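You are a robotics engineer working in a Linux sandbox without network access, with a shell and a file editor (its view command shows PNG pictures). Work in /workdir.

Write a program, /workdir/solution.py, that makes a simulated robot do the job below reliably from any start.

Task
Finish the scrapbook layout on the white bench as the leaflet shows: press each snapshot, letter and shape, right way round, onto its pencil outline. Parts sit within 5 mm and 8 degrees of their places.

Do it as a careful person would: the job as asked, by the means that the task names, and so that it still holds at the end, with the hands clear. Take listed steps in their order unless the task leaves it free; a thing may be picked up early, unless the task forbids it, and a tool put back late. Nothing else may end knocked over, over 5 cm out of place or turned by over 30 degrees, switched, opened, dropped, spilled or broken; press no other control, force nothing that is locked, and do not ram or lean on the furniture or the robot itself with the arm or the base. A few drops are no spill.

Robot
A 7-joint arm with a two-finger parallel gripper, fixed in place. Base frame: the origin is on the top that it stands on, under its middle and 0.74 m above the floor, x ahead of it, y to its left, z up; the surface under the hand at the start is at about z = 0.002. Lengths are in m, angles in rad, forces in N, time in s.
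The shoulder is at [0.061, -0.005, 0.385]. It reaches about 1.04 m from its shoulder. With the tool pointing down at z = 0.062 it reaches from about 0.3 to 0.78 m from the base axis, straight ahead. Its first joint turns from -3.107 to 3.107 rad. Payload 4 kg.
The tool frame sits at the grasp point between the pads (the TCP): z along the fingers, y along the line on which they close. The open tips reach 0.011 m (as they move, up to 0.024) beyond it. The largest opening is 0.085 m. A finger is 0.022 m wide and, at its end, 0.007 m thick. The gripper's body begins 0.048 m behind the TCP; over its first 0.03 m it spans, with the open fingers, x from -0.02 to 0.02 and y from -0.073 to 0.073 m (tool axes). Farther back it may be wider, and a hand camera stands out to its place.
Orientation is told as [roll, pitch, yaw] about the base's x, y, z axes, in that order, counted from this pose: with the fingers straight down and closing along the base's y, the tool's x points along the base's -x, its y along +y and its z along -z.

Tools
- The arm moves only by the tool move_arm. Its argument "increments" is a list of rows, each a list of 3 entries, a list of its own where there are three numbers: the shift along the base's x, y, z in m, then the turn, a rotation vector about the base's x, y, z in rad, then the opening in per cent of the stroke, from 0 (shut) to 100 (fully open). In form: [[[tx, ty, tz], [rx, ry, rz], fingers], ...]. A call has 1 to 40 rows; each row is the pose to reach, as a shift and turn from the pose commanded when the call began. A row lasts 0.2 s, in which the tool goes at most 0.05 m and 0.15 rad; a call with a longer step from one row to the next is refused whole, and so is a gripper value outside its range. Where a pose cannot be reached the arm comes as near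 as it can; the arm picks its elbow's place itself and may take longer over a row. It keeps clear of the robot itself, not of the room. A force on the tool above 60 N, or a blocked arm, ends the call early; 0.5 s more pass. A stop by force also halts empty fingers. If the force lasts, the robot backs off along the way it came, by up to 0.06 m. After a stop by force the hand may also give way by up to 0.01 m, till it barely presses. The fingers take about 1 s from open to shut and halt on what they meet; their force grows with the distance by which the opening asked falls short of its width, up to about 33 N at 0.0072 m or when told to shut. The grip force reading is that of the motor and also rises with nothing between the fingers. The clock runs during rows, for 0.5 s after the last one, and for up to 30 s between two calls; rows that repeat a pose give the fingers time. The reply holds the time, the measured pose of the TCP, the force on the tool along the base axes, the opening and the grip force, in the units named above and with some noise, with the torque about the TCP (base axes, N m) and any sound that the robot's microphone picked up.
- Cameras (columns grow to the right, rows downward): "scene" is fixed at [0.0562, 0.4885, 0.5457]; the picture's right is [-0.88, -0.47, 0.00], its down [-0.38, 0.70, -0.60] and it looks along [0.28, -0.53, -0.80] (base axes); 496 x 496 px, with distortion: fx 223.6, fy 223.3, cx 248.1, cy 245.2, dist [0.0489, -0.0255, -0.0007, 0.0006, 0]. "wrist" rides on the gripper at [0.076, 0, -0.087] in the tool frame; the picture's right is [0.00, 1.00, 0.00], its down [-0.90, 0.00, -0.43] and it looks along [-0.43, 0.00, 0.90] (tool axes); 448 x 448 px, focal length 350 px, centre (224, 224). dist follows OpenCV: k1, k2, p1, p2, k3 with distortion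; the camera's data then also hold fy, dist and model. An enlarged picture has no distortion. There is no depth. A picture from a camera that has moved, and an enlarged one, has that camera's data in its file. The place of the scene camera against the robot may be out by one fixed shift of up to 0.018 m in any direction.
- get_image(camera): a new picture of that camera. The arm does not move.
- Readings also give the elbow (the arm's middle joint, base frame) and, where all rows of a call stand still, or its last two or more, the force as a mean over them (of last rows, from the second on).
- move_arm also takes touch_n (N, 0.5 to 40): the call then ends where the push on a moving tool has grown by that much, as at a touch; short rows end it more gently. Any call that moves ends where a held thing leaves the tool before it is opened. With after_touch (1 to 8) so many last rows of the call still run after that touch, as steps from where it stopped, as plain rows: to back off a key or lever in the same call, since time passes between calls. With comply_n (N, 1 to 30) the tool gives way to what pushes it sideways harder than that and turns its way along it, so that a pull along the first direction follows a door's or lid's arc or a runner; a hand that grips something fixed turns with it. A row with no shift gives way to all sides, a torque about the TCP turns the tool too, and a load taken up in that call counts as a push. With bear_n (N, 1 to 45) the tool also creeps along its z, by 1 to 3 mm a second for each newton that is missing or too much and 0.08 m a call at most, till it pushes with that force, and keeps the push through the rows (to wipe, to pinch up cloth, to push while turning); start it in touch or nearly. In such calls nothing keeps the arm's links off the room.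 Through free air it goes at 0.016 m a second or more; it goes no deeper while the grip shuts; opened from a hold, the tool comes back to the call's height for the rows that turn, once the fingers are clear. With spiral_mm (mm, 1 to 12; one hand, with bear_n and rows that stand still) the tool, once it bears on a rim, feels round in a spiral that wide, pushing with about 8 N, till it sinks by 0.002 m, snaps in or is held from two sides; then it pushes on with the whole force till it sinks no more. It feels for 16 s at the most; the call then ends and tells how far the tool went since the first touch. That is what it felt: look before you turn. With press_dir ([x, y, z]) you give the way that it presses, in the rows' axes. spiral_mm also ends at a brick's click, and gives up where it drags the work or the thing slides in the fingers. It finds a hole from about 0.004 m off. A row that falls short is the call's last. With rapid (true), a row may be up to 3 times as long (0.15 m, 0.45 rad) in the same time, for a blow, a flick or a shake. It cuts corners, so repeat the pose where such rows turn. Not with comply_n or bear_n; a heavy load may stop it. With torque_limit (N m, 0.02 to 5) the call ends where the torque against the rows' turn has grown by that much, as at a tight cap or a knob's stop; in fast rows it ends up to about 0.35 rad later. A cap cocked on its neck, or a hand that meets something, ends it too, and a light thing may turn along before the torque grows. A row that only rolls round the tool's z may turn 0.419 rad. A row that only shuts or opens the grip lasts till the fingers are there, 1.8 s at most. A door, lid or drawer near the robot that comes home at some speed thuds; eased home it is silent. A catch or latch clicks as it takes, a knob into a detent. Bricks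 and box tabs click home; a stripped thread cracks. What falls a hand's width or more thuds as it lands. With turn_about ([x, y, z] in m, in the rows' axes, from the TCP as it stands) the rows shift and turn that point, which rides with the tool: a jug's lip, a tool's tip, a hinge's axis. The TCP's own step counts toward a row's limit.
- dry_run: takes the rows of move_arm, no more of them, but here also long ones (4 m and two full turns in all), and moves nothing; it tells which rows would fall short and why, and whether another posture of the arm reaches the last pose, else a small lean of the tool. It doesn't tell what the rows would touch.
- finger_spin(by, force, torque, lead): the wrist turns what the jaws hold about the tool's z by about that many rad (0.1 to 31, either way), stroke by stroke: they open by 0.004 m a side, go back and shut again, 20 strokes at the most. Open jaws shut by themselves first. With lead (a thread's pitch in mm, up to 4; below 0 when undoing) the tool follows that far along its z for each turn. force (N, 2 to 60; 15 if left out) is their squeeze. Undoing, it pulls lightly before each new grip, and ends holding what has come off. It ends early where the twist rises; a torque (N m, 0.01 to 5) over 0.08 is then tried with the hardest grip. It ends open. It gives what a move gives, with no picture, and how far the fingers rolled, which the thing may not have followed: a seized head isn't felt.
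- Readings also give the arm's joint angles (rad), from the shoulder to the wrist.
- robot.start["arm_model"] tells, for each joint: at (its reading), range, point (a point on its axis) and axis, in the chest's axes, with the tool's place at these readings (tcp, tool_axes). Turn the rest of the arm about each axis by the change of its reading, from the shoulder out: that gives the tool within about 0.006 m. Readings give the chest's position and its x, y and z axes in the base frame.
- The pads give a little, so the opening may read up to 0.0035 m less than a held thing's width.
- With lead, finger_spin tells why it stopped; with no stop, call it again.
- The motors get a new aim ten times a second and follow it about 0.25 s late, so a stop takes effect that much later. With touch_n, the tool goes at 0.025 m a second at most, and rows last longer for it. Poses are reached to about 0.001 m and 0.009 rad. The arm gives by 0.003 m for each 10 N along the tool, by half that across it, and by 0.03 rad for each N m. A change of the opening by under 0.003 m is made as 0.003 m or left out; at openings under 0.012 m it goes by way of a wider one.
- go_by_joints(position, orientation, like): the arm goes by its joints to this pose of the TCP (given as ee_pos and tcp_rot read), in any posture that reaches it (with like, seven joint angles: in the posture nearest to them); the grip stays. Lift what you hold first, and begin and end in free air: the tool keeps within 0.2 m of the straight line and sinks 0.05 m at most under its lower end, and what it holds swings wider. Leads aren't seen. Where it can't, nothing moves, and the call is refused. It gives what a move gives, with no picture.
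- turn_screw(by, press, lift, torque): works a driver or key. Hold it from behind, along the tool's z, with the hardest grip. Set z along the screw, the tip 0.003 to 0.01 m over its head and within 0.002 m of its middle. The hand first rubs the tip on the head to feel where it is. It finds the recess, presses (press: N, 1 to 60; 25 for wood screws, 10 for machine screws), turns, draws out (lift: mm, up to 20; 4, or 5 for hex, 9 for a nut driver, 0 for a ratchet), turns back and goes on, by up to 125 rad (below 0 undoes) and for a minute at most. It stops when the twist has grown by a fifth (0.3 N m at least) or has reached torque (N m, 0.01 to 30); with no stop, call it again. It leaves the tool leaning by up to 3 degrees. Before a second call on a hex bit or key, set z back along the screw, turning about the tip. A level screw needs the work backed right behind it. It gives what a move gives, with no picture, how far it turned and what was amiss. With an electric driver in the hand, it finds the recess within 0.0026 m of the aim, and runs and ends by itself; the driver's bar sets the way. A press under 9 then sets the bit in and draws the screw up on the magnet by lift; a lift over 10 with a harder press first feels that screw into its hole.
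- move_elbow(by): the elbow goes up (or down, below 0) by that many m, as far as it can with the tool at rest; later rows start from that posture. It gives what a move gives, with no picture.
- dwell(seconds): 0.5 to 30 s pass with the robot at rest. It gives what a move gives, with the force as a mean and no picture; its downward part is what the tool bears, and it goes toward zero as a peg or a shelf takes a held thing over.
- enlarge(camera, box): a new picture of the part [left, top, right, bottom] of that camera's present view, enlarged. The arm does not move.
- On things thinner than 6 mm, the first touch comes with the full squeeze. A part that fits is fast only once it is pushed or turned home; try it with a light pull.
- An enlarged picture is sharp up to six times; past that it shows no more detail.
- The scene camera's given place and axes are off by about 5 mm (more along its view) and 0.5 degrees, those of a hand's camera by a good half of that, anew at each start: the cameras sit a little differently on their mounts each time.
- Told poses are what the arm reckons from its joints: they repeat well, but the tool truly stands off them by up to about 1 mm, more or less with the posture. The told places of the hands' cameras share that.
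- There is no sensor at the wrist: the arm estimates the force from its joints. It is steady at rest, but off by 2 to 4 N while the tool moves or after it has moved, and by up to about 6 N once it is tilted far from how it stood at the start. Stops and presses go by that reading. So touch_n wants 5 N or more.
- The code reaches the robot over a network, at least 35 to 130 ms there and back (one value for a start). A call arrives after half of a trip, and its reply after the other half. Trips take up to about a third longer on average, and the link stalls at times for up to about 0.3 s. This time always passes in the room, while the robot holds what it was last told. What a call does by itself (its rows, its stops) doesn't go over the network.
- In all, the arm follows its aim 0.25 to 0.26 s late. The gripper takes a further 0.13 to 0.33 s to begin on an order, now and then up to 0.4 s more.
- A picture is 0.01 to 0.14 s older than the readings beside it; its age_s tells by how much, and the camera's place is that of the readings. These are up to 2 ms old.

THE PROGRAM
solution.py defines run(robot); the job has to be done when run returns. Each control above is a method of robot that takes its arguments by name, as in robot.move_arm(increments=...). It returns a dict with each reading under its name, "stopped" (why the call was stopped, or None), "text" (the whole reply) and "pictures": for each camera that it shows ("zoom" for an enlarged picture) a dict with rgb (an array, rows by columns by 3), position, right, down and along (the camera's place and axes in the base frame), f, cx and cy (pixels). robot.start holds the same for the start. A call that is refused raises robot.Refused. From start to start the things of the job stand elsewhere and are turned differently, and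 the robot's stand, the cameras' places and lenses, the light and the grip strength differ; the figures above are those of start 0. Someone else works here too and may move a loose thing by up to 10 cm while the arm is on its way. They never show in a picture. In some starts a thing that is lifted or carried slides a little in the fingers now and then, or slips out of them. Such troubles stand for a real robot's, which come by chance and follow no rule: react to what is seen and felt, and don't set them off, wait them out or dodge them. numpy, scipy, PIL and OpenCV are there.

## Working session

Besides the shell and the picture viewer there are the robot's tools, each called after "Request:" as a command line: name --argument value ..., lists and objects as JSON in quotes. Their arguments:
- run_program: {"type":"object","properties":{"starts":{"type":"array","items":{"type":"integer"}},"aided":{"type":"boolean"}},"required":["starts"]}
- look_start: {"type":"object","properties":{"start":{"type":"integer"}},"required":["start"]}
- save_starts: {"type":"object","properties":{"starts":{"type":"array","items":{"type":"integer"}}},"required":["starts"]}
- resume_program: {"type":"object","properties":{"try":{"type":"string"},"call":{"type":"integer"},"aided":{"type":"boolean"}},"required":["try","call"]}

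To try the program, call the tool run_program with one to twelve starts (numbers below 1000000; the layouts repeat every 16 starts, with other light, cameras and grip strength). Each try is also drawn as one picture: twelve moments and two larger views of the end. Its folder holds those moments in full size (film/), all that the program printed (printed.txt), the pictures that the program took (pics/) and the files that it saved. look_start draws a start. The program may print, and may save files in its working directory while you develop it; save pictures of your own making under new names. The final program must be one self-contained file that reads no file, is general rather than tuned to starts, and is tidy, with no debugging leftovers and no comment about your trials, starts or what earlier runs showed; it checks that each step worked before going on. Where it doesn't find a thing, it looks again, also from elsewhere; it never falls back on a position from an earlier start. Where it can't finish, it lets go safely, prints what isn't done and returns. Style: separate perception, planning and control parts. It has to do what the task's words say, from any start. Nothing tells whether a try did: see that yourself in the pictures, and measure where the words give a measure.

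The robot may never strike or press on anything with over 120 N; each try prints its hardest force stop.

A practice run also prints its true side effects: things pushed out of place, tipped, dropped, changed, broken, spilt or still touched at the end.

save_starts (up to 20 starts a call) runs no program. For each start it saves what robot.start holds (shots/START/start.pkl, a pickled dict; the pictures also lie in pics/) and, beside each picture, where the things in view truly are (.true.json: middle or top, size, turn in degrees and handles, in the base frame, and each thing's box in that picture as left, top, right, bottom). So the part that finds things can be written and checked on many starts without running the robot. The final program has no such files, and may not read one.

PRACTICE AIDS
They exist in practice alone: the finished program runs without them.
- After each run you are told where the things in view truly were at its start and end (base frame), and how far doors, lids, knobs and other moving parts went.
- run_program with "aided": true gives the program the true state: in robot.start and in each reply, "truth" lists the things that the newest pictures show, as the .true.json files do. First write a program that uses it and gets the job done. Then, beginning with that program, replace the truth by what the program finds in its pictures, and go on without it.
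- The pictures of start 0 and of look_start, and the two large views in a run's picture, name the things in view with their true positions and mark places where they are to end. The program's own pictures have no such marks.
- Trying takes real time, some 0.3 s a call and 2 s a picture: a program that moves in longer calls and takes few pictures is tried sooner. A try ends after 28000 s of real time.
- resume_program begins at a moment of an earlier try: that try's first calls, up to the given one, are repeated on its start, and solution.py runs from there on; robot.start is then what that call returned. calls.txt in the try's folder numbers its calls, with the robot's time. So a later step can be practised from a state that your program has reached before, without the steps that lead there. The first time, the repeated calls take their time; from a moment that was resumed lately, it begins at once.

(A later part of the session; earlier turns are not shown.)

```bash
cd /workdir && cat src/e_job.py; cat dev/log.py
```

```text
# ======================================================================================
# The job
# ======================================================================================

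GOOD = (2.5 * MM, 3 * MM, np.radians(4))        # a part that is off by more than this is laid again
ALLOWED = (4 * MM, 3 * MM, np.radians(6.5))     # the task's limits, less the doubt of the measurement
ATTEMPTS = 8                                    # for each part
TOUCH_FORCE, PRESS_FORCE = 5.0, 8.0             # N
SQUEEZE = 3.5 * MM
OVERVIEW = 0.34                                 # the camera's distance when it looks for things

# Points of the sheet's plane to look at: the mat on either side and the sheet, then all round.
STATIONS = [(-0.28, 0), (0.28, 0), (0, 0)] + list(itertools.product((-0.4, -0.2, 0, 0.2, 0.36), (-0.1, 0.1)))


class Job:
    def __init__(self, robot):
        self.arm = Arm(robot)
        self.cameras = Cameras(robot, self.arm)
        self.bench = Bench(self.arm.linkage)
        self.pressed = set()
        self.failed_holds = []

    def run(self):
        """Work through the leaflet's steps, checking all that is laid after each."""
        self.retry("finding the sheet", self.find_sheet)
        self.retry("finding the parts", lambda: self.survey(PARTS))
        self.bench.note_risers()
        due = []
        for step in STEPS:
            due += step
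            for _ in range(3):
                for part in self.unfinished(due):
                    self.retry(f"laying the {part.name}", lambda: self.lay(part))
                self.retry("checking the sheet", lambda: self.review(due))
                if not self.unfinished(due):
                    break
            else:
                raise Setback("parts keep leaving their outlines")

    def retry(self, what, action):
        for _ in range(ATTEMPTS):
            try:
                return action()
            except Setback as setback:
                print(f"While {what}: {setback}")
                self.let_go()
        raise Setback(f"{what} failed")

    def is_on_outline(self, part, limits):
        pose = self.bench.poses.get(part)
        return pose is not None and is_near(pose, self.bench.goal(part), limits)

    def unfinished(self, parts):
        return [part for part in parts if part not in self.pressed or not self.is_on_outline(part, ALLOWED)]

    # ---------------------------------------------------------------- moving about

    def travel(self, hand, opening=None):
        """Take the empty hand to a pose.  Long ways go by the joints, which keeps the arm's posture sound."""
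        arm = self.arm
        if (abs(hand - arm.hand) > [0.08, 0.08, 0.3, 0.3, 0.25]).any():
            self.rise(SWING_HEIGHT)
            high = lifted(hand, self.shortfall(hand, SWING_HEIGHT))
            arm.swing(self.bench.swings(arm.posture, arm.hand, high))
        arm.follow(self.bench.route(arm.hand, hand), opening=opening)

    def look_at(self, point, distance, unlike=()):
        self.travel(self.bench.viewpoint(point, distance, self.arm.hand, unlike), STROKE)
        return self.cameras.hand()

    def shortfall(self, hand, height):
        """How far a hand has to rise for its fingertips to be at a height over the bench."""
        return max(0.0, self.bench.floor(hand) + height - on_hand(hand, lowest_corner(0, hand[4]))[0, 2])

    def rise(self, height=CARRY_HEIGHT):
        """Bring the fingertips straight up, to pass over everything on the bench."""
        shortfall = self.shortfall(self.arm.hand, height)
        if shortfall > MM:
            self.arm.follow([lifted(self.arm.hand, shortfall)], step=0.012)

    def lower_until_touch(self, depth, force=TOUCH_FORCE):
        """Feel the way straight down by at most `depth`; how far the hand went, or None without a touch."""
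        start = self.arm.hand
        return start[2] - self.arm.hand[2] if self.arm.feel_towards(lifted(start, -depth), force) else None

    def let_go(self):
        """Set down what the fingers still hold, and free the hand."""
        try:
            self.arm.stay()
            if self.arm.is_gripping:
                tips = on_hand(self.arm.hand, lowest_corner(self.arm.width, self.arm.hand[4]))[0]
                self.lower_until_touch(tips[2] - self.bench.sheet[2] + 3 * MM)
                self.arm.set_fingers(self.arm.width + 2 * FINGER_GAP)
            self.rise()
        except Setback as setback:
            print(f"While freeing the hand: {setback}")

    def withdraw(self):
        """End with the empty hand high over the sheet."""
        self.let_go()
        if self.bench.sheet is not None:
            try:
                self.travel(self.bench.viewpoint(self.bench.sheet, OVERVIEW, self.arm.hand), STROKE)
            except Setback as setback:
                print(f"While withdrawing: {setback}")

    # ---------------------------------------------------------------- looking

    def find_sheet(self):
        """Find the sheet, feel its height, and calibrate the hand camera on it."""
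        bench = self.bench
        bench.sheet = self.glimpse_sheet()
        views, sides = [], []
        for distance in (OVERVIEW, 0.24, 0.2):
            views.append(self.look_at(bench.sheet, distance, unlike=sides))
            sides.append(self.arm.hand[3])
            if len(views) == 1:
                seen = measure_sheet(views[0], bench.sheet, 0.08)
                if seen is None:
                    raise Setback("the hand camera does not see the sheet")
                bench.sheet = seen
        bench.sheet[2] = self.feel_sheet()
        bench.sheet, self.cameras.mount, agreement = calibrate(views, bench.sheet, self.cameras.mount)
        if agreement < 0.6:
            raise Setback("the pictures of the sheet disagree")

    def glimpse_sheet(self):
        """The sheet's rough pose, from the scene camera or else from the hand camera high over the bench."""
        if self.bench.sheet is None:
            score, pose = search(self.cameras.scene(), SHEET, np.array([0.3, 0, 0]), 0.55, 8 * MM, count=1)[0]
            if score > 0.6:
                return pose
        self.travel(lifted(self.arm.hand, max(0.0, 0.4 - self.arm.hand[2])))
        for bearing in (0.3, -0.2, 0.8):
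            point = np.append(turned([0.34, 0], bearing), 0.0)
            pose = measure_sheet(self.look_at(point, 0.56), point, 0.25)
            if pose is not None:
                return pose
        raise Setback("the sheet is not to be seen")

    def feel_sheet(self):
        """The sheet's height, felt with the fingertips: the lowest touch that the pictures bear out."""
        for place in ((0.044, 0.04), (-0.044, 0.04), (0.055, 0.1)):
            point = to_base(self.bench.sheet, place)
            touch = self.bench.touch_pose(point, self.arm.hand)
            self.travel(lifted(touch, CARRY_HEIGHT), opening=0)
            self.arm.set_fingers(0)
            depth = self.lower_until_touch(CARRY_HEIGHT + 0.012)
            height = point[2] + self.arm.hand[2] - touch[2]
            self.rise()
            if depth is not None and abs(height - point[2]) < 8 * MM:
                return height
        raise Setback("the fingertips do not meet the sheet where it is seen")

    def survey(self, parts, near=None):
        """Look for parts all over the bench, beginning near a point if one is given; those not found."""
        bench, missing = self.bench, list(parts)
        points = [to_base(bench.sheet, station) for station in STATIONS]
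        if near is not None:
            points = sorted(points + [near[:3]], key=lambda point: np.linalg.norm(point - near[:3]))
        for point in points:
            if not missing:
                break
            view = self.look_at(point, OVERVIEW)
            for part in list(missing):
                pose = self.pick_out(view, part, point, bench.poses.get(part, bench.sheet)[3])
                if pose is not None:
                    bench.poses[part] = pose
                    missing.remove(part)
        return missing

    def locate(self, part):
        if self.survey([part], near=self.bench.poses.get(part)):
            raise Setback(f"the {part.name} is not to be seen")

    def pick_out(self, view, part, point, yaw):
        """The part's pose in an overview, confirmed in an enlarged picture; or None."""
        level = np.append(point[:2], self.bench.sheet[2] + 0.01)
        for score, rough in search(view, part, level, 0.19, min(part.radius / 15, 2.5 * MM)):
            if score > 0.5 and self.bench.in_front_of_leaflet(rough):
                close = self.cameras.enlarged(view, rough, 1.8 * part.radius)
                pose = measure_part(close, part, np.append(rough[:3], yaw), 8 * MM, self.bench.levels(rough))
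                if pose is not None:
                    return pose
        return None

    def see(self, part):
        """Measure a part again from where the hand is; look for it if it is no longer there."""
        last = self.bench.poses[part]
        pose = measure_part(self.cameras.hand(), part, last, 0.02, self.bench.levels(last))
        if pose is None:
            self.locate(part)
        else:
            self.bench.poses[part] = pose
        return pose is not None

    def review(self, parts):
        """Look at the whole sheet from above, and closely at any laid part that does not seem right."""
        bench = self.bench
        view = self.look_at(bench.sheet, OVERVIEW)
        sheet = measure_sheet(view, bench.sheet, 0.02)
        if sheet is None or not is_near(sheet, bench.sheet, (4 * MM, 8 * MM, 0.02)):
            self.find_sheet()
            view, sheet = self.look_at(bench.sheet, OVERVIEW), bench.sheet
        for part in parts:
            expected = outline_pose(sheet, part)
            pose = measure_part(view, part, expected, 8 * MM, [sheet[2]])
            if pose is None or not is_near(pose, expected, (3 * MM, 8 * MM, GOOD[2])):
                self.travel(bench.viewpoint(bench.poses[part], 0.2, self.arm.hand))
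                self.see(part)

    # ---------------------------------------------------------------- handling

    def lay(self, part):
        """Bring a part onto its outline and press it there."""
        bench = self.bench
        self.pressed.discard(part)
        if part not in bench.poses:
            self.locate(part)
        for other in bench.parts_on_outline(part):
            self.put_aside(other)
        if not self.is_on_outline(part, GOOD) and not bench.plans(part, bench.goal(part), self.arm.hand):
            self.put_aside(part)
        for limits in (GOOD, GOOD, ALLOWED):
            if not self.is_on_outline(part, limits):
                self.move(part, bench.goal(part))
            if self.is_on_outline(part, limits):
                self.press(part)
            if self.is_on_outline(part, limits):
                self.pressed.add(part)
                return
        raise Setback("it does not stay on its outline")

    def put_aside(self, part):
        """Set a part down upright on a free spot of the mat."""
        self.pressed.discard(part)
        for spot in self.bench.free_spots(part)[:20]:
            if self.bench.plans(part, spot, self.arm.hand):
                return self.move(part, spot)
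        raise Setback(f"there is no way to put the {part.name} aside")

    def move(self, part, goal):
        """Take a part, set it down at a goal, and look where it lies."""
        plan = self.approach(part, goal)
        source = self.bench.poses[part]
        try:
            self.grasp(part, plan.hold)
            self.carry(part, plan.hold, ending(source, goal, plan))
        except Setback as setback:
            self.failed_holds.append(plan.hold)
            if self.arm.is_gripping:
                self.carry(part, plan.hold, source)
            self.rise()
            self.survey(PARTS if isinstance(setback, Obstacle) else [part], near=self.arm.hand[:3] * [1, 1, 0])
            raise
        self.step_back(part)

    def approach(self, part, goal):
        """Bring the open hand close over a part, in a hold that can be kept up to the goal; that plan."""
        bench = self.bench
        for _ in range(ATTEMPTS):
            expected = bench.poses[part]
            plans = bench.plans(part, goal, self.arm.hand, self.failed_holds)
            if not plans:
                raise Setback(f"the {part.name} lies where no hold reaches both it and its place")
            plan = plans[0]
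            try:
                self.travel(backed_off(gripping(part, expected, plan.hold), CLOSE_LOOK),
                            plan.hold.grip.width + 2 * FINGER_GAP)
            except Setback:
                self.failed_holds.append(plan.hold)
                raise
            if self.see(part) and is_near(bench.poses[part], expected, (8 * MM, 0.01, 0.15)):
                path = bench.whole_path(part, goal, plan)
                if bench.strain(path).max() < 4 * MM and self.arm.can_follow(path):
                    return plan
                self.failed_holds.append(plan.hold)
        raise Setback(f"no hold on the {part.name} can be reached")

    def grasp(self, part, hold):
        hand = gripping(part, self.bench.poses[part], hold)
        self.arm.follow([lifted(hand, 0.015)], step=0.02)
        if self.arm.feel_towards(hand, TOUCH_FORCE + 2) and self.arm.hand[2] > hand[2] + 2 * MM:
            raise Obstacle("the fingers met something beside it")
        for squeeze in (SQUEEZE, SQUEEZE + 3.5 * MM, SQUEEZE + 7 * MM):
            self.arm.set_fingers(hold.grip.width - squeeze)
            if self.arm.is_gripping:
                return
        self.arm.set_fingers(hold.grip.width + 2 * FINGER_GAP)
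        raise Setback("the fingers closed on nothing")

    def carry(self, part, hold, goal):
        """Carry the held part low over to a goal, line it up by sight, and set it down by touch."""
        arm, bench = self.arm, self.bench
        up, over = (bench.carrying(part, end, hold) for end in (bench.poses[part], goal))
        arm.follow([lifted(arm.hand, max(0.0, up[2] - arm.hand[2]))], step=0.01)
        arm.follow(bench.route(arm.hand, over), step=0.025)
        if not arm.is_gripping:
            raise Setback("it slipped out of the fingers")
        drop = over[2] - gripping(part, goal, hold)[2]
        expected = raised(goal, drop)
        held = measure_part(self.cameras.hand(), squashed(part, hold.grip, arm.width), expected, 0.015,
                            [expected[2] - part.thickness])
        if held is not None:
            over = aligned(arm.hand, held, goal)
        tips_under_foot = max(0.0, bench.floor(goal) - (goal[2] - part.thickness + hold.tip))
        self.set_down(over, drop - tips_under_foot)
        arm.set_fingers(hold.grip.width + 2 * FINGER_GAP)
        bench.poses[part] = goal

    def set_down(self, over, drop):
        """Lower the hand from a pose until the part or the fingertips touch, which is to be after `drop`."""
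        arm, down = self.arm, lifted(over, -drop)
        arm.follow([lifted(down, 0.018), lifted(down, 0.009)], step=0.01)
        for force in (TOUCH_FORCE, TOUCH_FORCE + 3):
            self.lower_until_touch(arm.hand[2] - down[2] + 3 * MM, force)
            if arm.hand[2] < down[2] + 3 * MM:
                return
        raise Obstacle("something lies under it")

    def step_back(self, part):
        """Lift the hand off a part and look at it."""
        look = backed_off(self.arm.hand, CLOSE_LOOK)
        self.arm.follow([lifted(self.arm.hand, 0.015)], step=0.01)
        self.arm.follow([look], step=0.02, opening=part.grips[0].width + 2 * FINGER_GAP)
        self.see(part)

    def press(self, part):
        """Press the middle of a part down with the shut fingertips."""
        arm = self.arm
        touch = self.bench.touch_pose(self.bench.poses[part], arm.hand)
        self.travel(lifted(touch, 0.025), opening=0)
        arm.follow([lifted(touch, 0.008)], step=0.01)
        arm.set_fingers(0)
        idle = arm.upward_force
        self.lower_until_touch(0.012)
        for _ in range(5):
            arm.follow([lifted(arm.hand, -1.5 * MM)])
            if arm.upward_force - idle > PRESS_FORCE:
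                arm.stay()
                return self.step_back(part)
        raise Setback("the fingertips do not bear on it")


def run(robot):
    job = Job(robot)
    try:
        job.run()
    except Setback as setback:
        print(f"Giving up: {setback}")
    job.withdraw()
    left = job.unfinished(PARTS)
    print("Not done: " + ", ".join(part.name for part in left) if left else "All parts are pressed onto their outlines.")


# ---- development logging ----
import pickle, time, traceback
np.set_printoptions(precision=4, suppress=True, linewidth=220)
_TRUTH = {}
import builtins
_LOG = open('log.txt', 'w')
_CUR = [None]
def print(*a):
    builtins.print(*a, file=_LOG, flush=True)
    if not str(a[0]).startswith(('  ', '>')): builtins.print(*a)
class _Spy:
    def __init__(s, robot):
        s._r = robot; s.start = robot.start; s.Refused = robot.Refused; s.n = 0; s.last = None; s.store = []
    def __getattr__(s, name):
        f = getattr(s._r, name)
        def call(**kw):
            s.n += 1
            try: r = f(**kw)
            except s.Refused as e:
                print(f'REFUSED #{s.n} {name} {kw if name == "go_by_joints" else ""} {e}'); raise
            t = r.get('truth'); tr = ''
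            if t:
                for x in (t if isinstance(t, list) else t['things']):
                    o = _TRUTH.get(x['name'])
                    if o and np.linalg.norm(np.subtract(o['centre'], x['centre'])) > 0.0025 and (_CUR[0] is None or _true(_CUR[0]) is not o):
                        print('  TRUTH moved', x['name'], o['centre'], o['yaw'], '->', x['centre'], x['yaw'], x['tilt'])
                    _TRUTH[x['name']] = x
            if name in ('move_arm', 'go_by_joints'):
                s.last = {k: r[k] for k in ('ee_pos', 'tcp_rot', 'gripper_width')}
                extra = [x for x in r['text'].split('\n') if not x.startswith(('t:','ee_pos','tcp_rot','ft_force','torque','gripper_w','grasp_f','joint','elbow','chest','stopped in row','mean force'))]
                print(f"  #{s.n} t{r['t']} " + (f"n{len(kw['increments'])}{'T' if 'touch_n' in kw else ''}" if name == 'move_arm' else 'J%.2f' % abs(np.subtract(kw['like'], r['joint angles'])).max()), r['ee_pos'], r['tcp_rot'], 'F', r['ft_force'], 'w', r['gripper_width'], r['grasp_force'], 'q', np.round(r['joint angles'], 2).tolist(), 'el', round(r['elbow'][2], 2), (r['stopped'] or '')[:70], extra or '', 'T' if t else '')
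            elif name == 'dry_run':
                if 'every row is in reach' not in r['text']: print(f'  #{s.n} dry', len(kw['increments']), r['text'][:400])
            else:
                s.store.append((s.n, name, {k: v for k, v in r.items() if k != 'text'}, s.last)); print(f'  #{s.n} pic {name}')
            return r
        return call
def _true(part):
    n = part.name.lower()
    key = 'foam sticker ' + n[-1] if n.startswith('letter') else n.split()[0] + ' framed' if 'snapshot' in n else 'foam ' + n
    for k, t in _TRUTH.items():
        if k.endswith(key) or k.startswith(key): return t
_bs = best_sighting
def best_sighting(view, part, guess, span, levels):
    s = _bs(view, part, guess, span, levels); t = _true(part); e = ''
    if t: e = 'err ' + str(np.round([1e3*(s.pose[0]-t['centre'][0]), 1e3*(s.pose[1]-t['centre'][1]), 1e3*(s.pose[2]-t['foot_top_z'][1]), np.degrees(wrapped(s.pose[3]-np.radians(t['yaw'])))], 1)) + f" tilt {t['tilt']}"
    print(f'    sight {part.name} {s.pose} like {s.likeness:.2f} share {s.edge_share:.2f} dguess', np.round((s.pose-guess)*[1e3,1e3,1e3,57.3],1), e)
    return s
_cal = calibrate
def calibrate(*a):
    r = _cal(*a); print('    calibrate', a[1], '->', r[0], 'mount', np.round(r[1], 6).tolist(), r[2]); return r
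def _wrap(name):
    f = getattr(Job, name)
    def g(self, *a, **k):
        if name in ('approach',): _CUR[0] = None
        if name in ('grasp',): _CUR[0] = a[0]
        print('>', name, *[getattr(x, 'name', None) or (f'grip {np.degrees(x.grip.angle):.0f} twist {x.twist:.2f} lean {x.lean} tip {x.tip*1e3:.1f}' if isinstance(x, Hold) else '') for x in a])
        return f(self, *a, **k)
    setattr(Job, name, g)
for _n in ('find_sheet', 'survey', 'review', 'lay', 'put_aside', 'approach', 'grasp', 'carry', 'press', 'let_go', 'withdraw'): _wrap(_n)
_run = run
def run(robot):
    spy = _Spy(robot); t = time.time()
    try: _run(spy)
    except Exception: print(traceback.format_exc())
    print('real', round(time.time() - t), 'cpu', round(time.process_time()), 'calls', spy.n)
    pickle.dump(spy.store, open('store.pkl', 'wb'))
```

View /workdir/start0/pics/000_scene.png

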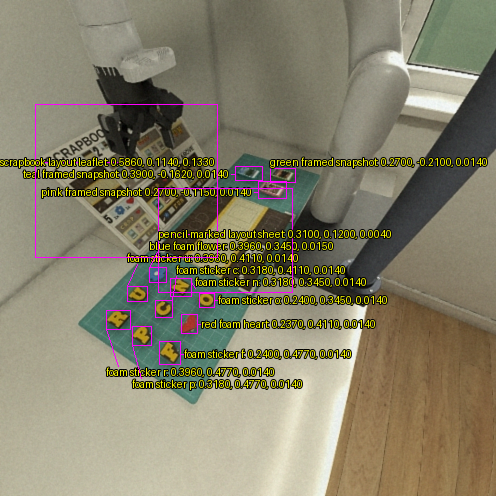

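```bash
cd /workdir && ls runs/010_start9 v | head -80; grep -n -v '^  #' runs/010_start9/log.txt | cut -c1-220 | sed -n 150,330p
```

```text
runs/010_start9:
calls.txt
film
film.png
log.txt
pics
printed.txt
solution.py
store.pkl

v:
a.png
inhand.png
leaf.png
m0.png
m1.png
m2.png
m3.png
sheet.png
502:    sight green snapshot [ 0.3099 -0.0688  0.0099  4.7157] like 0.91 share 0.61 dguess [-0.6  0.1  0.  -0.2] err [-0.1  0.2 -0.1  0.2] tilt 0
503:    sight pink snapshot [0.3109 0.0203 0.0101 4.7075] like 0.77 share 0.47 dguess [ 0.7  0.6 -0.  -0.2] err [ 0.9  0.3  0.1 -0.3] tilt 0
507:    sight pink snapshot [0.3103 0.02   0.0099 4.7063] like 0.86 share 0.72 dguess [-0.6 -0.3  0.  -0.1] err [ 0.3 -0.  -0.1 -0.4] tilt 0
508:    sight teal snapshot [0.3105 0.1061 0.0101 4.7115] like 0.73 share 0.48 dguess [ 0.2 -1.6 -0.  -0. ] err [ 0.5 -1.9  0.1 -0. ] tilt 0
512:    sight teal snapshot [0.3097 0.1079 0.0099 4.7147] like 0.85 share 0.60 dguess [-1.   0.2  0.   0.2] err [-0.3 -0.1 -0.1  0.1] tilt 0
513:    sight letter P [0.4162 0.0063 0.0111 4.695 ] like 0.95 share 0.97 dguess [-0.7 -1.9 -0.  -1. ] err [-0.8 -0.7  0.1  0. ] tilt 0
514:    sight letter O [0.4162 0.0476 0.0111 4.7183] like 0.95 share 0.97 dguess [-0.7 -0.3 -0.   0.4] err [-0.8 -0.4  0.1  0.3] tilt 0
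515:    sight letter R [0.4164 0.0859 0.0111 4.6617] like 0.79 share 0.75 dguess [-0.6 -2.  -0.  -2.9] err [-0.6 -1.1  0.1  0.1] tilt 0
516:    sight letter P [0.4161 0.0859 0.0111 1.5963] like 0.63 share 0.34 dguess [  -0.2   -0.     0.  -175.6] err [  -0.9   78.9    0.1 -177.5] tilt 0
517:    sight letter O [0.4165 0.0852 0.0111 4.5135] like 0.36 share 0.27 dguess [ 0.1 -0.7  0.  -8.5] err [ -0.5  37.2   0.1 -11.4] tilt 0
518:    sight letter C [0.416  0.0834 0.0111 4.7068] like 0.40 share 0.24 dguess [-0.4 -2.5  0.   2.6] err [ -1.  -43.6   0.1   0.7] tilt 0
519:    sight letter N [0.4163 0.0854 0.0111 7.786 ] like 0.65 share 0.38 dguess [ -0.1  -0.5   0.  179. ] err [213.3 174.4   0.1 176.1] tilt 0
520:    sight letter U [0.4164 0.0853 0.0111 7.7961] like 0.68 share 0.48 dguess [ -0.   -0.5   0.  179.6] err [213.4 134.3   0.1 175.7] tilt 0
521:    sight letter F [0.4163 0.0871 0.0111 4.5731] like 0.55 share 0.36 dguess [-0.1  1.3  0.  -5.1] err [212.3  95.1   0.1  -8. ] tilt 0
522:    sight letter C [0.4139 0.1213 0.0111 6.7702] like 0.52 share 0.27 dguess [ -3.   -6.7  -0.  117.9] err [ -3.1  -5.7   0.1 118.9] tilt 0
526:    sight letter C [0.4169 0.1265 0.0109 4.6951] like 0.98 share 0.98 dguess [-0.5 -0.5  0.   0.3] err [-0.1 -0.5 -0.1  0. ] tilt 0
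527:    sight letter N [ 0.2032 -0.0892  0.0111  4.709 ] like 0.94 share 0.78 dguess [-0.3 -0.6 -0.  -0.2] err [ 0.2 -0.2  0.1 -0.2] tilt 0
528:    sight letter U [ 0.2037 -0.0493  0.0111  4.7273] like 0.94 share 0.87 dguess [ 0.2 -0.7 -0.   0.9] err [ 0.7 -0.3  0.1 -0.1] tilt 0
529:    sight letter F [ 0.2039 -0.0089  0.0111  4.7092] like 0.95 share 1.00 dguess [ 0.4 -0.2 -0.  -0.1] err [-0.1 -0.9  0.1 -0.2] tilt 0
530:> lay flower
531:> approach flower 
535:    sight flower [0.3956 0.2454 0.0184 4.7134] like 0.90 share 0.97 dguess [ 0.2  0.9 -0.   0. ] err [-0.4  0.4 -0.6  0.1] tilt 0
536:> grasp flower grip 0 twist -4.71 lean 0.3 tip -2.0
540:> carry flower grip 0 twist -4.71 lean 0.3 tip -2.0 
544:    sight flower [0.203  0.1102 0.0384 4.7536] like 0.85 share 0.25 dguess [-0.5  0.5  0.   2.4] err [ 0.   0.2 -0.6  2.4] tilt 0
551:    sight flower [0.2033 0.1094 0.0104 4.7147] like 0.97 share 0.82 dguess [-0.2 -0.3 -0.   0.2] err [ 0.3  0.4 -1.6  0.1] tilt 0
552:> press flower
563:    sight flower [0.2034 0.1094 0.0104 4.7126] like 0.97 share 0.76 dguess [ 0.1  0.1  0.  -0.1] err [ 0.4  0.4 -1.6  0. ] tilt 0
564:> lay heart
565:> approach heart 
569:    sight heart [0.2374 0.311  0.0184 4.7149] like 0.94 share 0.94 dguess [-0.1  1.  -0.4  0.1] err [0.4 0.  0.4 0.1] tilt 0
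570:> grasp heart grip 0 twist -7.85 lean 0.0 tip -2.0
574:> carry heart grip 0 twist -7.85 lean 0.0 tip -2.0 
577:> survey 
583:    sight heart [0.2388 0.3104 0.0184 4.7207] like 0.98 share 1.00 dguess [-0.   0.1  4.5  0.3] err [ 0.8 -0.6  0.4  0.5] tilt 0
584:While laying the heart: stopped in row 3: the held thing left the tool; the commanded pose is now the measured one
585:> let_go
587:> lay heart
588:> approach heart 
591:    sight heart [0.2384 0.3107 0.0184 4.7216] like 0.96 share 0.82 dguess [-0.5  0.3  0.   0.1] err [ 0.4 -0.3  0.4  0.5] tilt 0
592:> grasp heart grip 0 twist -7.85 lean 0.1 tip -2.0
596:> carry heart grip 0 twist -7.85 lean 0.1 tip -2.0 
600:    sight heart [ 0.4149 -0.0798  0.0384  4.7081] like 0.84 share 0.92 dguess [ 0.6 -0.3  0.  -0.2] err [ 0.9  0.2  0.4 -0.2] tilt 0
607:    sight heart [ 0.4132 -0.0791  0.0104  4.7082] like 0.96 share 0.55 dguess [-1.1  0.5 -0.  -0.2] err [ 0.2 -0.1 -0.6 -0.2] tilt 0
608:> survey 
612:    sight heart [ 0.4132 -0.0796  0.0104  4.7096] like 0.99 share 1.00 dguess [-1.1 -0.  -3.5 -0.1] err [ 0.2 -0.6 -0.6 -0.2] tilt 0
613:> press heart
625:    sight heart [ 0.4131 -0.0794  0.0104  4.7071] like 0.96 share 0.52 dguess [-0.1  0.2  0.  -0.1] err [ 0.1 -0.4 -0.6 -0.3] tilt 0
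626:> survey 
631:    sight heart [ 0.4138 -0.0795  0.0104  4.7099] like 0.99 share 1.00 dguess [-1.1  0.1 -3.5  0. ] err [ 0.8 -0.5 -0.6 -0.1] tilt 0
632:> review 
636:    sight green snapshot [ 0.3113 -0.0698  0.0101  4.7173] like 0.80 share 0.47 dguess [ 0.5 -1.5 -0.   0.3] err [ 1.3 -0.8  0.1  0.3] tilt 0
640:    sight green snapshot [ 0.3104 -0.0691  0.0099  4.7175] like 0.91 share 0.66 dguess [ 0.5 -0.3  0.   0.1] err [ 0.4 -0.1 -0.1  0.3] tilt 0
641:    sight pink snapshot [0.3115 0.0204 0.0101 4.7091] like 0.79 share 0.46 dguess [ 0.7  0.7 -0.  -0.1] err [ 1.5  0.4  0.1 -0.2] tilt 0
645:    sight pink snapshot [0.3108 0.0202 0.0099 4.7069] like 0.87 share 0.79 dguess [0.5 0.2 0.  0. ] err [ 0.8  0.2 -0.1 -0.3] tilt 0
646:    sight teal snapshot [0.3111 0.1063 0.0101 4.7131] like 0.75 share 0.50 dguess [ 0.2 -1.5 -0.   0.1] err [ 1.1 -1.7  0.1  0. ] tilt 0
650:    sight teal snapshot [0.3102 0.108  0.0099 4.7146] like 0.84 share 0.66 dguess [ 0.5  0.1 -0.  -0. ] err [ 0.2 -0.  -0.1  0.1] tilt 0
651:    sight letter P [0.417  0.0065 0.0111 4.6959] like 0.96 share 0.98 dguess [-0.5 -1.7 -0.  -0.9] err [-0.  -0.5  0.1  0.1] tilt 0
652:    sight letter O [0.417  0.0478 0.0111 4.7165] like 0.96 share 1.00 dguess [-0.5 -0.1 -0.   0.3] err [ 0.  -0.2  0.1  0.2] tilt 0
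653:    sight letter R [0.4173 0.0862 0.0111 4.6626] like 0.95 share 0.91 dguess [-0.3 -1.7 -0.  -2.8] err [ 0.3 -0.8  0.1  0.1] tilt 0
654:    sight letter C [0.4169 0.1255 0.0111 4.6938] like 0.96 share 0.98 dguess [-0.7 -2.4 -0.  -1. ] err [-0.1 -0.5  0.1 -0.1] tilt 0
655:    sight letter N [ 0.2042 -0.0887  0.0111  4.7117] like 0.67 share 0.52 dguess [ 0.2 -0.3 -0.   0. ] err [ 1.2  0.3  0.1 -0. ] tilt 0
659:    sight letter N [ 0.2034 -0.0892  0.0109  4.7109] like 0.98 share 0.92 dguess [-0.1 -0.2  0.   0.1] err [ 0.4 -0.2 -0.1 -0.1] tilt 0
660:    sight letter U [ 0.2047 -0.0491  0.0111  4.7252] like 0.93 share 0.87 dguess [ 0.6 -0.7 -0.   0.8] err [ 0.7 -0.1  0.1 -0.3] tilt 0
661:    sight letter F [ 0.2049 -0.0088  0.0111  4.7087] like 0.94 share 0.94 dguess [ 0.8 -0.2 -0.  -0.1] err [ 0.9 -0.8  0.1 -0.2] tilt 0
662:    sight flower [0.2042 0.1084 0.0106 4.711 ] like 0.91 share 0.63 dguess [ 0. -1. -0. -0.] err [ 0.2 -0.6 -1.4 -0.1] tilt 0
663:    sight heart [ 0.4135 -0.08    0.0106  4.7075] like 0.93 share 0.57 dguess [-1.5 -0.2 -0.  -0.2] err [ 0.5 -1.  -0.4 -0.3] tilt 0
667:    sight heart [ 0.4135 -0.0793  0.0104  4.7086] like 0.96 share 0.56 dguess [-0.3  0.3 -0.  -0.1] err [ 0.5 -0.3 -0.6 -0.2] tilt 0
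668:> survey 
672:    sight heart [ 0.4142 -0.0782  0.0184  4.7072] like 0.98 share 0.97 dguess [ 0.3  1.4  4.5 -0.2] err [ 1.2  0.8  7.4 -0.3] tilt 0
673:> lay heart
674:> approach heart 
678:    sight heart [ 0.4133 -0.0794  0.0104  4.7101] like 0.96 share 0.54 dguess [-0.8 -1.2 -8.   0.2] err [ 0.3 -0.4 -0.6 -0.1] tilt 0
679:> survey 
683:    sight heart [ 0.4135 -0.0797  0.0104  4.7099] like 0.99 share 1.00 dguess [-0.6  0.2 -3.5  0.2] err [ 0.5 -0.7 -0.6 -0.1] tilt 0
686:    sight heart [ 0.4132 -0.0795  0.0104  4.7076] like 0.96 share 0.54 dguess [-0.3  0.2 -0.  -0.1] err [ 0.2 -0.5 -0.6 -0.3] tilt 0
687:> survey 
691:    sight heart [ 0.4139 -0.0795  0.0104  4.7092] like 0.98 share 1.00 dguess [-1.4  0.2 -3.5 -0. ] err [ 0.9 -0.5 -0.6 -0.2] tilt 0
694:    sight heart [ 0.4133 -0.0795  0.0104  4.7101] like 0.96 share 0.56 dguess [-0.6 -0.  -0.   0.1] err [ 0.3 -0.5 -0.6 -0.1] tilt 0
695:> survey 
699:    sight heart [ 0.4137 -0.0798  0.0104  4.7092] like 0.99 share 1.00 dguess [-0.1 -0.3 -3.5 -0. ] err [ 0.7 -0.8 -0.6 -0.2] tilt 0
702:    sight heart [ 0.4134 -0.0793  0.0104  4.7079] like 0.96 share 0.56 dguess [-0.3  0.5 -0.  -0.1] err [ 0.4 -0.3 -0.6 -0.3] tilt 0
703:> survey 
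707:    sight heart [ 0.4137 -0.0797  0.0104  4.7088] like 0.98 share 1.00 dguess [-0.1  0.1 -3.5 -0. ] err [ 0.7 -0.7 -0.6 -0.2] tilt 0
710:    sight heart [ 0.4133 -0.0793  0.0104  4.7106] like 0.96 share 0.53 dguess [-0.4  0.4 -0.   0.1] err [ 0.3 -0.3 -0.6 -0.1] tilt 0
711:> survey 
715:    sight heart [ 0.4136 -0.0797  0.0104  4.7105] like 0.99 share 1.00 dguess [-0.1  0.  -3.5  0.1] err [ 0.6 -0.7 -0.6 -0.1] tilt 0
718:    sight heart [ 0.4133 -0.0794  0.0104  4.7138] like 0.96 share 0.56 dguess [-0.3  0.3 -0.   0.2] err [ 0.3 -0.4 -0.6  0.1] tilt 0
719:> survey 
723:    sight heart [ 0.4134 -0.0797  0.0104  4.7102] like 0.98 share 1.00 dguess [-0.2 -0.  -3.5 -0. ] err [ 0.4 -0.7 -0.6 -0.1] tilt 0
726:    sight heart [ 0.4133 -0.0791  0.0104  4.7088] like 0.96 share 0.57 dguess [-0.2  0.6 -0.  -0.1] err [ 0.3 -0.1 -0.6 -0.2] tilt 0
727:> survey 
731:    sight heart [ 0.4138 -0.0799  0.0104  4.7106] like 0.99 share 1.00 dguess [-1.5 -0.2 -3.5  0. ] err [ 0.8 -0.9 -0.6 -0.1] tilt 0
734:    sight heart [ 0.4131 -0.0794  0.0104  4.7085] like 0.96 share 0.52 dguess [-0.6  0.5 -0.  -0.1] err [ 0.1 -0.4 -0.6 -0.2] tilt 0
735:> survey 
739:    sight heart [ 0.4138 -0.0797  0.0104  4.7099] like 0.99 share 1.00 dguess [ 0.   0.2 -3.5 -0. ] err [ 0.8 -0.7 -0.6 -0.1] tilt 0
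740:While laying the heart: no hold on the heart can be reached
741:> let_go
743:> lay heart
744:> press heart
757:    sight heart [ 0.4132 -0.0794  0.0104  4.7054] like 0.96 share 0.50 dguess [-0.6  0.3 -0.  -0.3] err [ 0.2 -0.4 -0.6 -0.4] tilt 0
758:> survey 
763:    sight heart [ 0.4139 -0.0796  0.0104  4.71  ] like 0.99 share 1.00 dguess [ 0.1  0.1 -3.5  0. ] err [ 0.9 -0.6 -0.6 -0.1] tilt 0
764:> review 
768:    sight green snapshot [ 0.3114 -0.0683  0.0103  4.7127] like 0.81 share 0.45 dguess [0.6 0.  0.  0.1] err [1.4 0.7 0.3 0. ] tilt 0
772:    sight green snapshot [ 0.3106 -0.0693  0.0099  4.7134] like 0.90 share 0.67 dguess [ 0.3 -0.2  0.  -0.2] err [ 0.6 -0.3 -0.1  0.1] tilt 0
773:    sight pink snapshot [0.3109 0.0189 0.0103 4.7056] like 0.80 share 0.61 dguess [-0.1 -0.8  0.  -0.3] err [ 0.9 -1.1  0.3 -0.4] tilt 0
774:    sight teal snapshot [0.3113 0.1061 0.0103 4.7135] like 0.74 share 0.50 dguess [ 0.2 -1.5  0.   0.1] err [ 1.3 -1.9  0.3  0.1] tilt 0
778:    sight teal snapshot [0.3103 0.1076 0.0099 4.7119] like 0.83 share 0.57 dguess [ 0.1 -0.4  0.  -0.2] err [ 0.3 -0.4 -0.1 -0. ] tilt 0
779:> survey 
783:    sight teal snapshot [0.3103 0.1078 0.0099 4.7149] like 0.86 share 0.97 dguess [ 0.  -0.2 -4.   0. ] err [ 0.3 -0.2 -0.1  0.1] tilt 0
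784:    sight letter P [0.4172 0.0064 0.0113 4.6953] like 0.95 share 0.98 dguess [-0.5 -1.7  0.  -0.9] err [ 0.2 -0.6  0.3  0. ] tilt 0
785:    sight letter O [0.4172 0.0477 0.0113 4.7183] like 0.95 share 1.00 dguess [-0.5 -0.1  0.   0.4] err [ 0.2 -0.3  0.3  0.3] tilt 0
786:    sight letter R [0.4175 0.0861 0.0113 4.6588] like 0.95 share 0.91 dguess [-0.3 -1.7  0.  -3. ] err [ 0.5 -0.9  0.3 -0.1] tilt 0
787:    sight letter C [0.417  0.1254 0.0113 4.7088] like 0.96 share 1.00 dguess [-0.8 -2.4  0.  -0.1] err [ 0.  -0.6  0.3  0.8] tilt 0
788:    sight letter N [ 0.2044 -0.0889  0.0113  4.7161] like 0.69 share 0.53 dguess [ 0.3 -0.4  0.   0.3] err [1.4 0.1 0.3 0.2] tilt 0
792:    sight letter N [ 0.2031 -0.0894  0.0109  4.7101] like 0.98 share 0.93 dguess [-0.2 -0.2  0.  -0. ] err [ 0.1 -0.4 -0.1 -0.1] tilt 0
793:    sight letter U [ 0.2048 -0.0493  0.0113  4.7214] like 0.93 share 0.89 dguess [ 0.6 -0.8  0.   0.6] err [ 0.8 -0.3  0.3 -0.5] tilt 0
794:    sight letter F [ 0.205  -0.0089  0.0113  4.706 ] like 0.93 share 0.94 dguess [ 0.8 -0.3  0.  -0.3] err [ 1.  -0.9  0.3 -0.4] tilt 0
795:    sight flower [0.2044 0.1083 0.0108 4.7137] like 0.91 share 0.66 dguess [ 0.  -1.1  0.   0.1] err [ 0.4 -0.7 -1.2  0.1] tilt 0
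796:    sight heart [ 0.4134 -0.0795  0.0108  4.7707] like 0.93 share 0.51 dguess [-1.8  0.4  0.   3.4] err [ 0.4 -0.5 -0.2  3.3] tilt 0
800:    sight heart [ 0.4134 -0.0794  0.0104  4.7094] like 0.96 share 0.61 dguess [-0.5  0.2 -0.  -0. ] err [ 0.4 -0.4 -0.6 -0.2] tilt 0
801:> withdraw
802:> let_go
806:All parts are pressed onto their outlines.
807:real 991 cpu 85 calls 546
```

```bash
cd /workdir && sed -n 400,470p runs/010_start9/log.txt | cut -c1-260; sed -n 570,584p runs/010_start9/log.txt | cut -c1-260
```

```text
  #289 pic get_image
    sight letter N [ 0.2035 -0.0889  0.0109  4.7098] like 0.98 share 0.93 dguess [-0.1  0.1  0.  -0.1] err [ 0.5  0.1 -0.1 -0.1] tilt 0
> lay letter U
> approach letter U 
  #290 t404.2 J0.14 [0.3952, 0.274, 0.0805] [0.003, 0.595, -1.567] F [0.5, 0.3, -1.8] w 0.0517 0.1 q [-0.18, 1.05, -0.66, 2.16, 0.32, -0.07, 1.1] el 0.6   T
  #291 t405.1 n2 [0.3952, 0.2733, 0.0805] [-0.005, 0.6, -1.573] F [0.5, 0.8, -2.1] w 0.0517 0.0 q [-0.2, 1.05, -0.68, 2.16, 0.32, -0.06, 1.1] el 0.6   T
  #292 pic get_image
    sight letter U [0.3957 0.3111 0.0189 4.7094] like 0.98 share 0.94 dguess [ 0.6  1.  -0.4 -0.2] err [-0.3  0.1  0.9 -0.2] tilt 0
> grasp letter U grip 90 twist -6.28 lean 0.6 tip -2.0
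  #294 t406.8 n4 [0.3951, 0.3049, 0.0492] [-0.004, 0.607, -1.579] F [0.7, -0.4, -1.8] w 0.0517 0.0 q [-0.08, 1.13, -0.62, 2.12, 0.3, -0.15, 1.08] el 0.57   T
  #295 t408.4 n5T [0.3958, 0.3051, 0.0351] [-0.004, 0.607, -1.579] F [-0.6, 0.5, -1.3] w 0.0517 0.0 q [-0.07, 1.17, -0.6, 2.1, 0.31, -0.17, 1.09] el 0.55   T
  #296 t410.3 n3 [0.3956, 0.3051, 0.0354] [0.007, 0.604, -1.572] F [-1.2, 3.0, -1.6] w 0.0355 13.4 q [-0.06, 1.16, -0.59, 2.11, 0.31, -0.18, 1.09] el 0.56   T
> carry letter U grip 90 twist -6.28 lean 0.6 tip -2.0 
  #297 t411.1 n3 [0.3957, 0.3046, 0.0528] [0.007, 0.604, -1.572] F [-0.4, -0.9, -1.5] w 0.0367 0.1 q [-0.07, 1.12, -0.61, 2.12, 0.3, -0.16, 1.08] el 0.57 stopped in row 2: the held thing left the tool; the commanded pose is   T
  #298 t412.1 n2 [0.3951, 0.3046, 0.0569] [0.005, 0.604, -1.573] F [-0.9, -0.8, -1.1] w 0.0372 0.0 q [-0.08, 1.11, -0.62, 2.13, 0.3, -0.15, 1.07] el 0.58   T
> survey 
  #299 t413.2 n3 [0.3953, 0.3048, 0.069] [0.007, 0.604, -1.572] F [-0.3, 0.0, -2.4] w 0.0372 0.2 q [-0.09, 1.08, -0.64, 2.13, 0.3, -0.13, 1.06] el 0.59   T
  #300 t416.0 J0.03 [0.3956, 0.3065, 0.2314] [0.004, 0.298, -1.599] F [-0.8, -0.2, -1.7] w 0.0372 0.1 q [0.49, 0.46, -0.11, 1.95, -0.36, 0.58, 1.24] el 0.76   T
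  #301 t417.5 n2 [0.3954, 0.3068, 0.2304] [-0.003, 0.302, -1.601] F [-1.3, 0.7, -0.9] w 0.0852 0.0 q [0.48, 0.47, -0.12, 1.95, -0.36, 0.58, 1.25] el 0.76   T
  #302 pic get_image
  #303 pic enlarge
    sight letter U [0.3954 0.3116 0.0189 4.7109] like 0.99 share 1.00 dguess [-0.1  0.3  5.   0.1] err [-0.6  0.6  0.9 -0.1] tilt 0
While laying the letter U: stopped in row 2: the held thing left the tool; the commanded pose is now the measured one
> let_go
  #304 t419.5 n3 [0.3954, 0.3068, 0.2304] [-0.003, 0.302, -1.601] F [-1.4, 0.7, -0.9] w 0.0852 0.3 q [0.48, 0.47, -0.12, 1.95, -0.36, 0.58, 1.25] el 0.76   T
> lay letter U
> approach letter U 
  #305 t422.6 J0.05 [0.3954, 0.2691, 0.0763] [0.004, 0.7, -1.567] F [0.5, 0.0, -2.5] w 0.0852 0.0 q [-0.33, 1.17, -0.75, 2.17, 0.22, -0.09, 1.34] el 0.55   T
  #306 t424.1 n2 [0.3954, 0.2692, 0.0764] [0.005, 0.7, -1.567] F [0.2, 0.8, -2.1] w 0.0524 0.1 q [-0.33, 1.17, -0.75, 2.17, 0.22, -0.09, 1.34] el 0.55   T
  #307 pic get_image
    sight letter U [0.3956 0.311  0.0189 4.7103] like 0.97 share 0.91 dguess [ 0.2 -0.7  0.  -0. ] err [-0.4 -0.   0.9 -0.1] tilt 0
> grasp letter U grip 90 twist -6.28 lean 0.7 tip -2.0
  #309 t425.8 n4 [0.3953, 0.3041, 0.0494] [-0.005, 0.7, -1.579] F [0.4, -0.1, -1.8] w 0.0524 0.1 q [-0.21, 1.23, -0.7, 2.12, 0.26, -0.17, 1.25] el 0.53   T
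  #310 t427.6 n6T [0.396, 0.3038, 0.0342] [-0.005, 0.7, -1.579] F [0.2, -0.9, -1.1] w 0.0524 0.1 q [-0.2, 1.27, -0.69, 2.11, 0.28, -0.18, 1.26] el 0.52   T
  #311 t428.7 n3 [0.396, 0.3038, 0.0342] [-0.005, 0.7, -1.579] F [0.3, -1.0, -0.8] w 0.0372 2.6 q [-0.2, 1.27, -0.69, 2.11, 0.28, -0.18, 1.26] el 0.52   T
> carry letter U grip 90 twist -6.28 lean 0.7 tip -2.0 
  #312 t430.1 n4 [0.3956, 0.3041, 0.0548] [-0.004, 0.7, -1.579] F [-0.6, -0.2, -2.2] w 0.0376 2.4 q [-0.21, 1.22, -0.71, 2.13, 0.26, -0.16, 1.24] el 0.54   T
  #313 t434.3 n18 [0.2026, -0.0551, 0.0549] [-0.004, 0.7, -1.579] F [-0.4, -0.1, -2.3] w 0.0376 2.1 q [-1.59, 1.24, -0.7, 2.31, 0.74, 0.52, 1.86] el 0.52   T
  #314 pic get_image
    sight letter U [ 0.2022 -0.0473  0.0389  4.706 ] like 0.92 share 0.88 dguess [-1.1  1.  -0.  -0.3] err [-0.8 -0.3 -0.1 -0.4] tilt 0
  #315 t435.7 n3 [0.2045, -0.0562, 0.0372] [-0.005, 0.698, -1.571] F [0.1, 1.1, -1.8] w 0.0376 2.4 q [-1.56, 1.28, -0.66, 2.29, 0.77, 0.5, 1.86] el 0.51   T
  #316 t437.2 n4T [0.2041, -0.0567, 0.0285] [-0.004, 0.698, -1.571] F [0.4, 1.0, -1.0] w 0.0376 2.4 q [-1.55, 1.3, -0.64, 2.28, 0.79, 0.49, 1.86] el 0.5 stopped in row 4: the force on the tool changed by as much as was aske  T
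  #317 t438.5 n3 [0.204, -0.0567, 0.0285] [0.012, 0.7, -1.56] F [0.8, 0.9, -1.9] w 0.0524 0.0 q [-1.57, 1.3, -0.64, 2.28, 0.79, 0.48, 1.87] el 0.5   T
  #318 t439.6 n3 [0.2043, -0.0568, 0.044] [0.002, 0.703, -1.568] F [0.2, -1.1, -1.1] w 0.0524 0.0 q [-1.58, 1.27, -0.68, 2.29, 0.76, 0.52, 1.86] el 0.51   T
  #319 t441.0 n4 [0.204, -0.0911, 0.0706] [0.004, 0.7, -1.567] F [-0.9, 0.4, -1.1] w 0.0524 0.0 q [-1.68, 1.22, -0.78, 2.22, 0.67, 0.7, 1.95] el 0.54   T
  #320 pic get_image
    sight letter U [ 0.2039 -0.0489  0.0109  4.7228] like 0.97 share 0.97 dguess [ 0.6 -0.6 -0.   0.7] err [-0.1  0.1 -0.1 -0.4] tilt 0
> press letter U
  #321 t442.9 n3 [0.2045, -0.0532, 0.0622] [0.002, 0.6, -1.567] F [-0.1, -0.7, -2.5] w 0.0 23.5 q [-1.49, 1.13, -0.64, 2.4, 0.81, 0.38, 1.74] el 0.57   T
  #322 t444.1 n3 [0.2039, -0.0528, 0.0448] [0.002, 0.6, -1.567] F [-1.2, 0.2, -1.7] w 0.0 23.5 q [-1.46, 1.17, -0.58, 2.39, 0.85, 0.33, 1.73] el 0.55   T
  #323 t445.3 n3 [0.2039, -0.0529, 0.0449] [0.002, 0.6, -1.567] F [-1.2, 0.1, -1.7] w 0.0 22.9 q [-1.46, 1.17, -0.58, 2.39, 0.85, 0.33, 1.73] el 0.55   T
  #324 t447.1 n5T [0.2039, -0.0528, 0.0353] [0.002, 0.6, -1.567] F [-0.3, -0.3, 0.2] w 0.0 22.7 q [-1.44, 1.19, -0.55, 2.38, 0.87, 0.3, 1.73] el 0.54 stopped in row 5: the force on the tool changed by as much as was aske  T
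  #325 t448.1 n2 [0.2039, -0.0528, 0.0353] [0.0, 0.602, -1.567] F [-1.8, 0.1, 2.3] w 0.0 18.3 q [-1.44, 1.2, -0.55, 2.38, 0.87, 0.31, 1.73] el 0.54   T
  #326 t449.0 n2 [0.2038, -0.0528, 0.0352] [0.001, 0.602, -1.566] F [-0.2, -1.0, 8.5] w 0.0 17.5 q [-1.44, 1.2, -0.55, 2.38, 0.87, 0.31, 1.73] el 0.54   T
  #327 t450.2 n3 [0.2038, -0.0527, 0.0352] [0.001, 0.602, -1.566] F [-0.2, -1.0, 8.6] w 0.0 18.1 q [-1.44, 1.2, -0.55, 2.38, 0.87, 0.31, 1.73] el 0.54   T
  #328 t451.3 n3 [0.2037, -0.0533, 0.0468] [0.002, 0.6, -1.567] F [-0.7, 0.6, -2.2] w 0.0 22.6 q [-1.46, 1.17, -0.59, 2.39, 0.85, 0.34, 1.73] el 0.55   T
  #329 t452.7 n4 [0.2037, -0.0845, 0.0784] [0.002, 0.598, -1.567] F [-0.2, 0.0, -0.4] w 0.052 0.0 q [-1.61, 1.11, -0.75, 2.33, 0.73, 0.56, 1.84] el 0.57   T
  #330 pic get_image
    sight letter U [ 0.2036 -0.049   0.0109  4.7196] like 0.97 share 0.96 dguess [-0.3 -0.   0.  -0.2] err [-0.4  0.  -0.1 -0.6] tilt 0
> lay letter F
> approach letter F 
  #331 t464.2 J0.02 [0.3098, 0.0208, 0.2039] [0.005, 0.0, 1.574] F [-1.4, 0.7, -1.2] w 0.052 0.1 q [0.09, 0.26, 0.02, 2.4, -0.01, 0.49, -1.63] el 0.79   T
  #332 t468.7 J0.01 [0.2394, 0.4232, 0.0752] [-0.002, 0.698, 1.567] F [-1.2, -0.8, -1.1] w 0.052 0.0 q [1.3, 1.27, 0.04, 0.98, 0.15, 1.57, -2.91] el 0.51   T
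  #333 t469.6 n2 [0.2403, 0.4237, 0.0749] [0.006, 0.705, 1.571] F [-1.2, -0.2, -0.7] w 0.052 0.0 q [1.3, 1.28, 0.04, 0.96, 0.15, 1.59, -2.9] el 0.51   T
  #334 pic get_image
    sight letter F [0.2393 0.3775 0.0189 4.7103] like 0.98 share 0.94 dguess [-0.7  0.5  1.  -0. ] err [-0.7  0.5  0.9 -0.1] tilt 0
> grasp letter F grip 90 twist -9.42 lean 0.7 tip -2.0
  #336 t471.3 n4 [0.2397, 0.3883, 0.0493] [0.0, 0.698, 1.567] F [-1.2, 0.6, 0.5] w 0.052 0.0 q [1.32, 1.25, 0.1, 1.14, 0.11, 1.42, -2.88] el 0.52   T
  #337 t472.9 n5T [0.2394, 0.3889, 0.0347] [0.0, 0.698, 1.567] F [-1.5, -0.3, -0.3] w 0.052 0.0 q [1.32, 1.28, 0.1, 1.12, 0.1, 1.41, -2.88] el 0.5   T
  #338 t474.4 n3 [0.2395, 0.3891, 0.035] [-0.002, 0.698, 1.567] F [-1.6, -0.4, 0.2] w 0.0372 2.9 q [1.32, 1.28, 0.1, 1.12, 0.1, 1.41, -2.88] el 0.5   T
> carry letter F grip 90 twist -9.42 lean 0.7 tip -2.0 
> grasp heart grip 0 twist -7.85 lean 0.0 tip -2.0
  #403 t578.2 n4 [0.2447, 0.3104, 0.0471] [-0.005, 0.002, -3.14] F [-1.4, 0.4, -0.1] w 0.0559 0.1 q [1.03, 0.83, 0.0, 2.15, -0.04, 0.15, -0.99] el 0.67   T
  #404 t580.0 n6T [0.2449, 0.3108, 0.0314] [-0.005, 0.002, -3.14] F [-0.8, 0.0, -0.7] w 0.0556 0.1 q [1.03, 0.88, 0.0, 2.15, -0.04, 0.11, -0.99] el 0.65   T
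  #405 t581.2 n3 [0.245, 0.3112, 0.0323] [0.005, 0.005, -3.14] F [-1.4, 0.0, 0.2] w 0.0396 15.2 q [1.05, 0.88, 0.02, 2.14, -0.04, 0.12, -0.99] el 0.65   T
> carry heart grip 0 twist -7.85 lean 0.0 tip -2.0 
  #406 t582.2 n4 [0.2441, 0.3103, 0.0509] [0.005, 0.005, -3.138] F [-1.4, 0.3, -1.3] w 0.0408 0.1 q [1.05, 0.82, 0.02, 2.15, -0.04, 0.17, -0.99] el 0.67 stopped in row 3: the held thing left the tool; the commanded pose is   T
  #407 t583.2 n2 [0.2443, 0.3104, 0.0549] [0.005, 0.005, -3.138] F [-1.2, -0.9, -1.2] w 0.0408 0.1 q [1.05, 0.81, 0.02, 2.15, -0.04, 0.18, -0.99] el 0.67   T
> survey 
  #408 t584.3 n3 [0.2443, 0.31, 0.0672] [-0.002, 0.009, -3.138] F [-0.8, 0.8, -0.7] w 0.0408 0.0 q [1.05, 0.78, 0.02, 2.16, -0.04, 0.2, -0.99] el 0.69   T
  #409 t587.2 J0.03 [0.2462, 0.3102, 0.2309] [0.0, 0.295, 3.086] F [0.5, 0.7, -1.8] w 0.0408 0.1 q [1.34, 0.35, 0.09, 2.16, 0.46, 0.61, -1.69] el 0.78   T
  #410 t588.7 n2 [0.2461, 0.31, 0.2308] [0.0, 0.302, 3.081] F [0.6, -1.0, -2.2] w 0.0852 0.0 q [1.35, 0.35, 0.1, 2.16, 0.47, 0.61, -1.71] el 0.78   T
  #411 pic get_image
  #412 pic enlarge
    sight heart [0.2388 0.3104 0.0184 4.7207] like 0.98 share 1.00 dguess [-0.   0.1  4.5  0.3] err [ 0.8 -0.6  0.4  0.5] tilt 0
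While laying the heart: stopped in row 3: the held thing left the tool; the commanded pose is now the measured one
```

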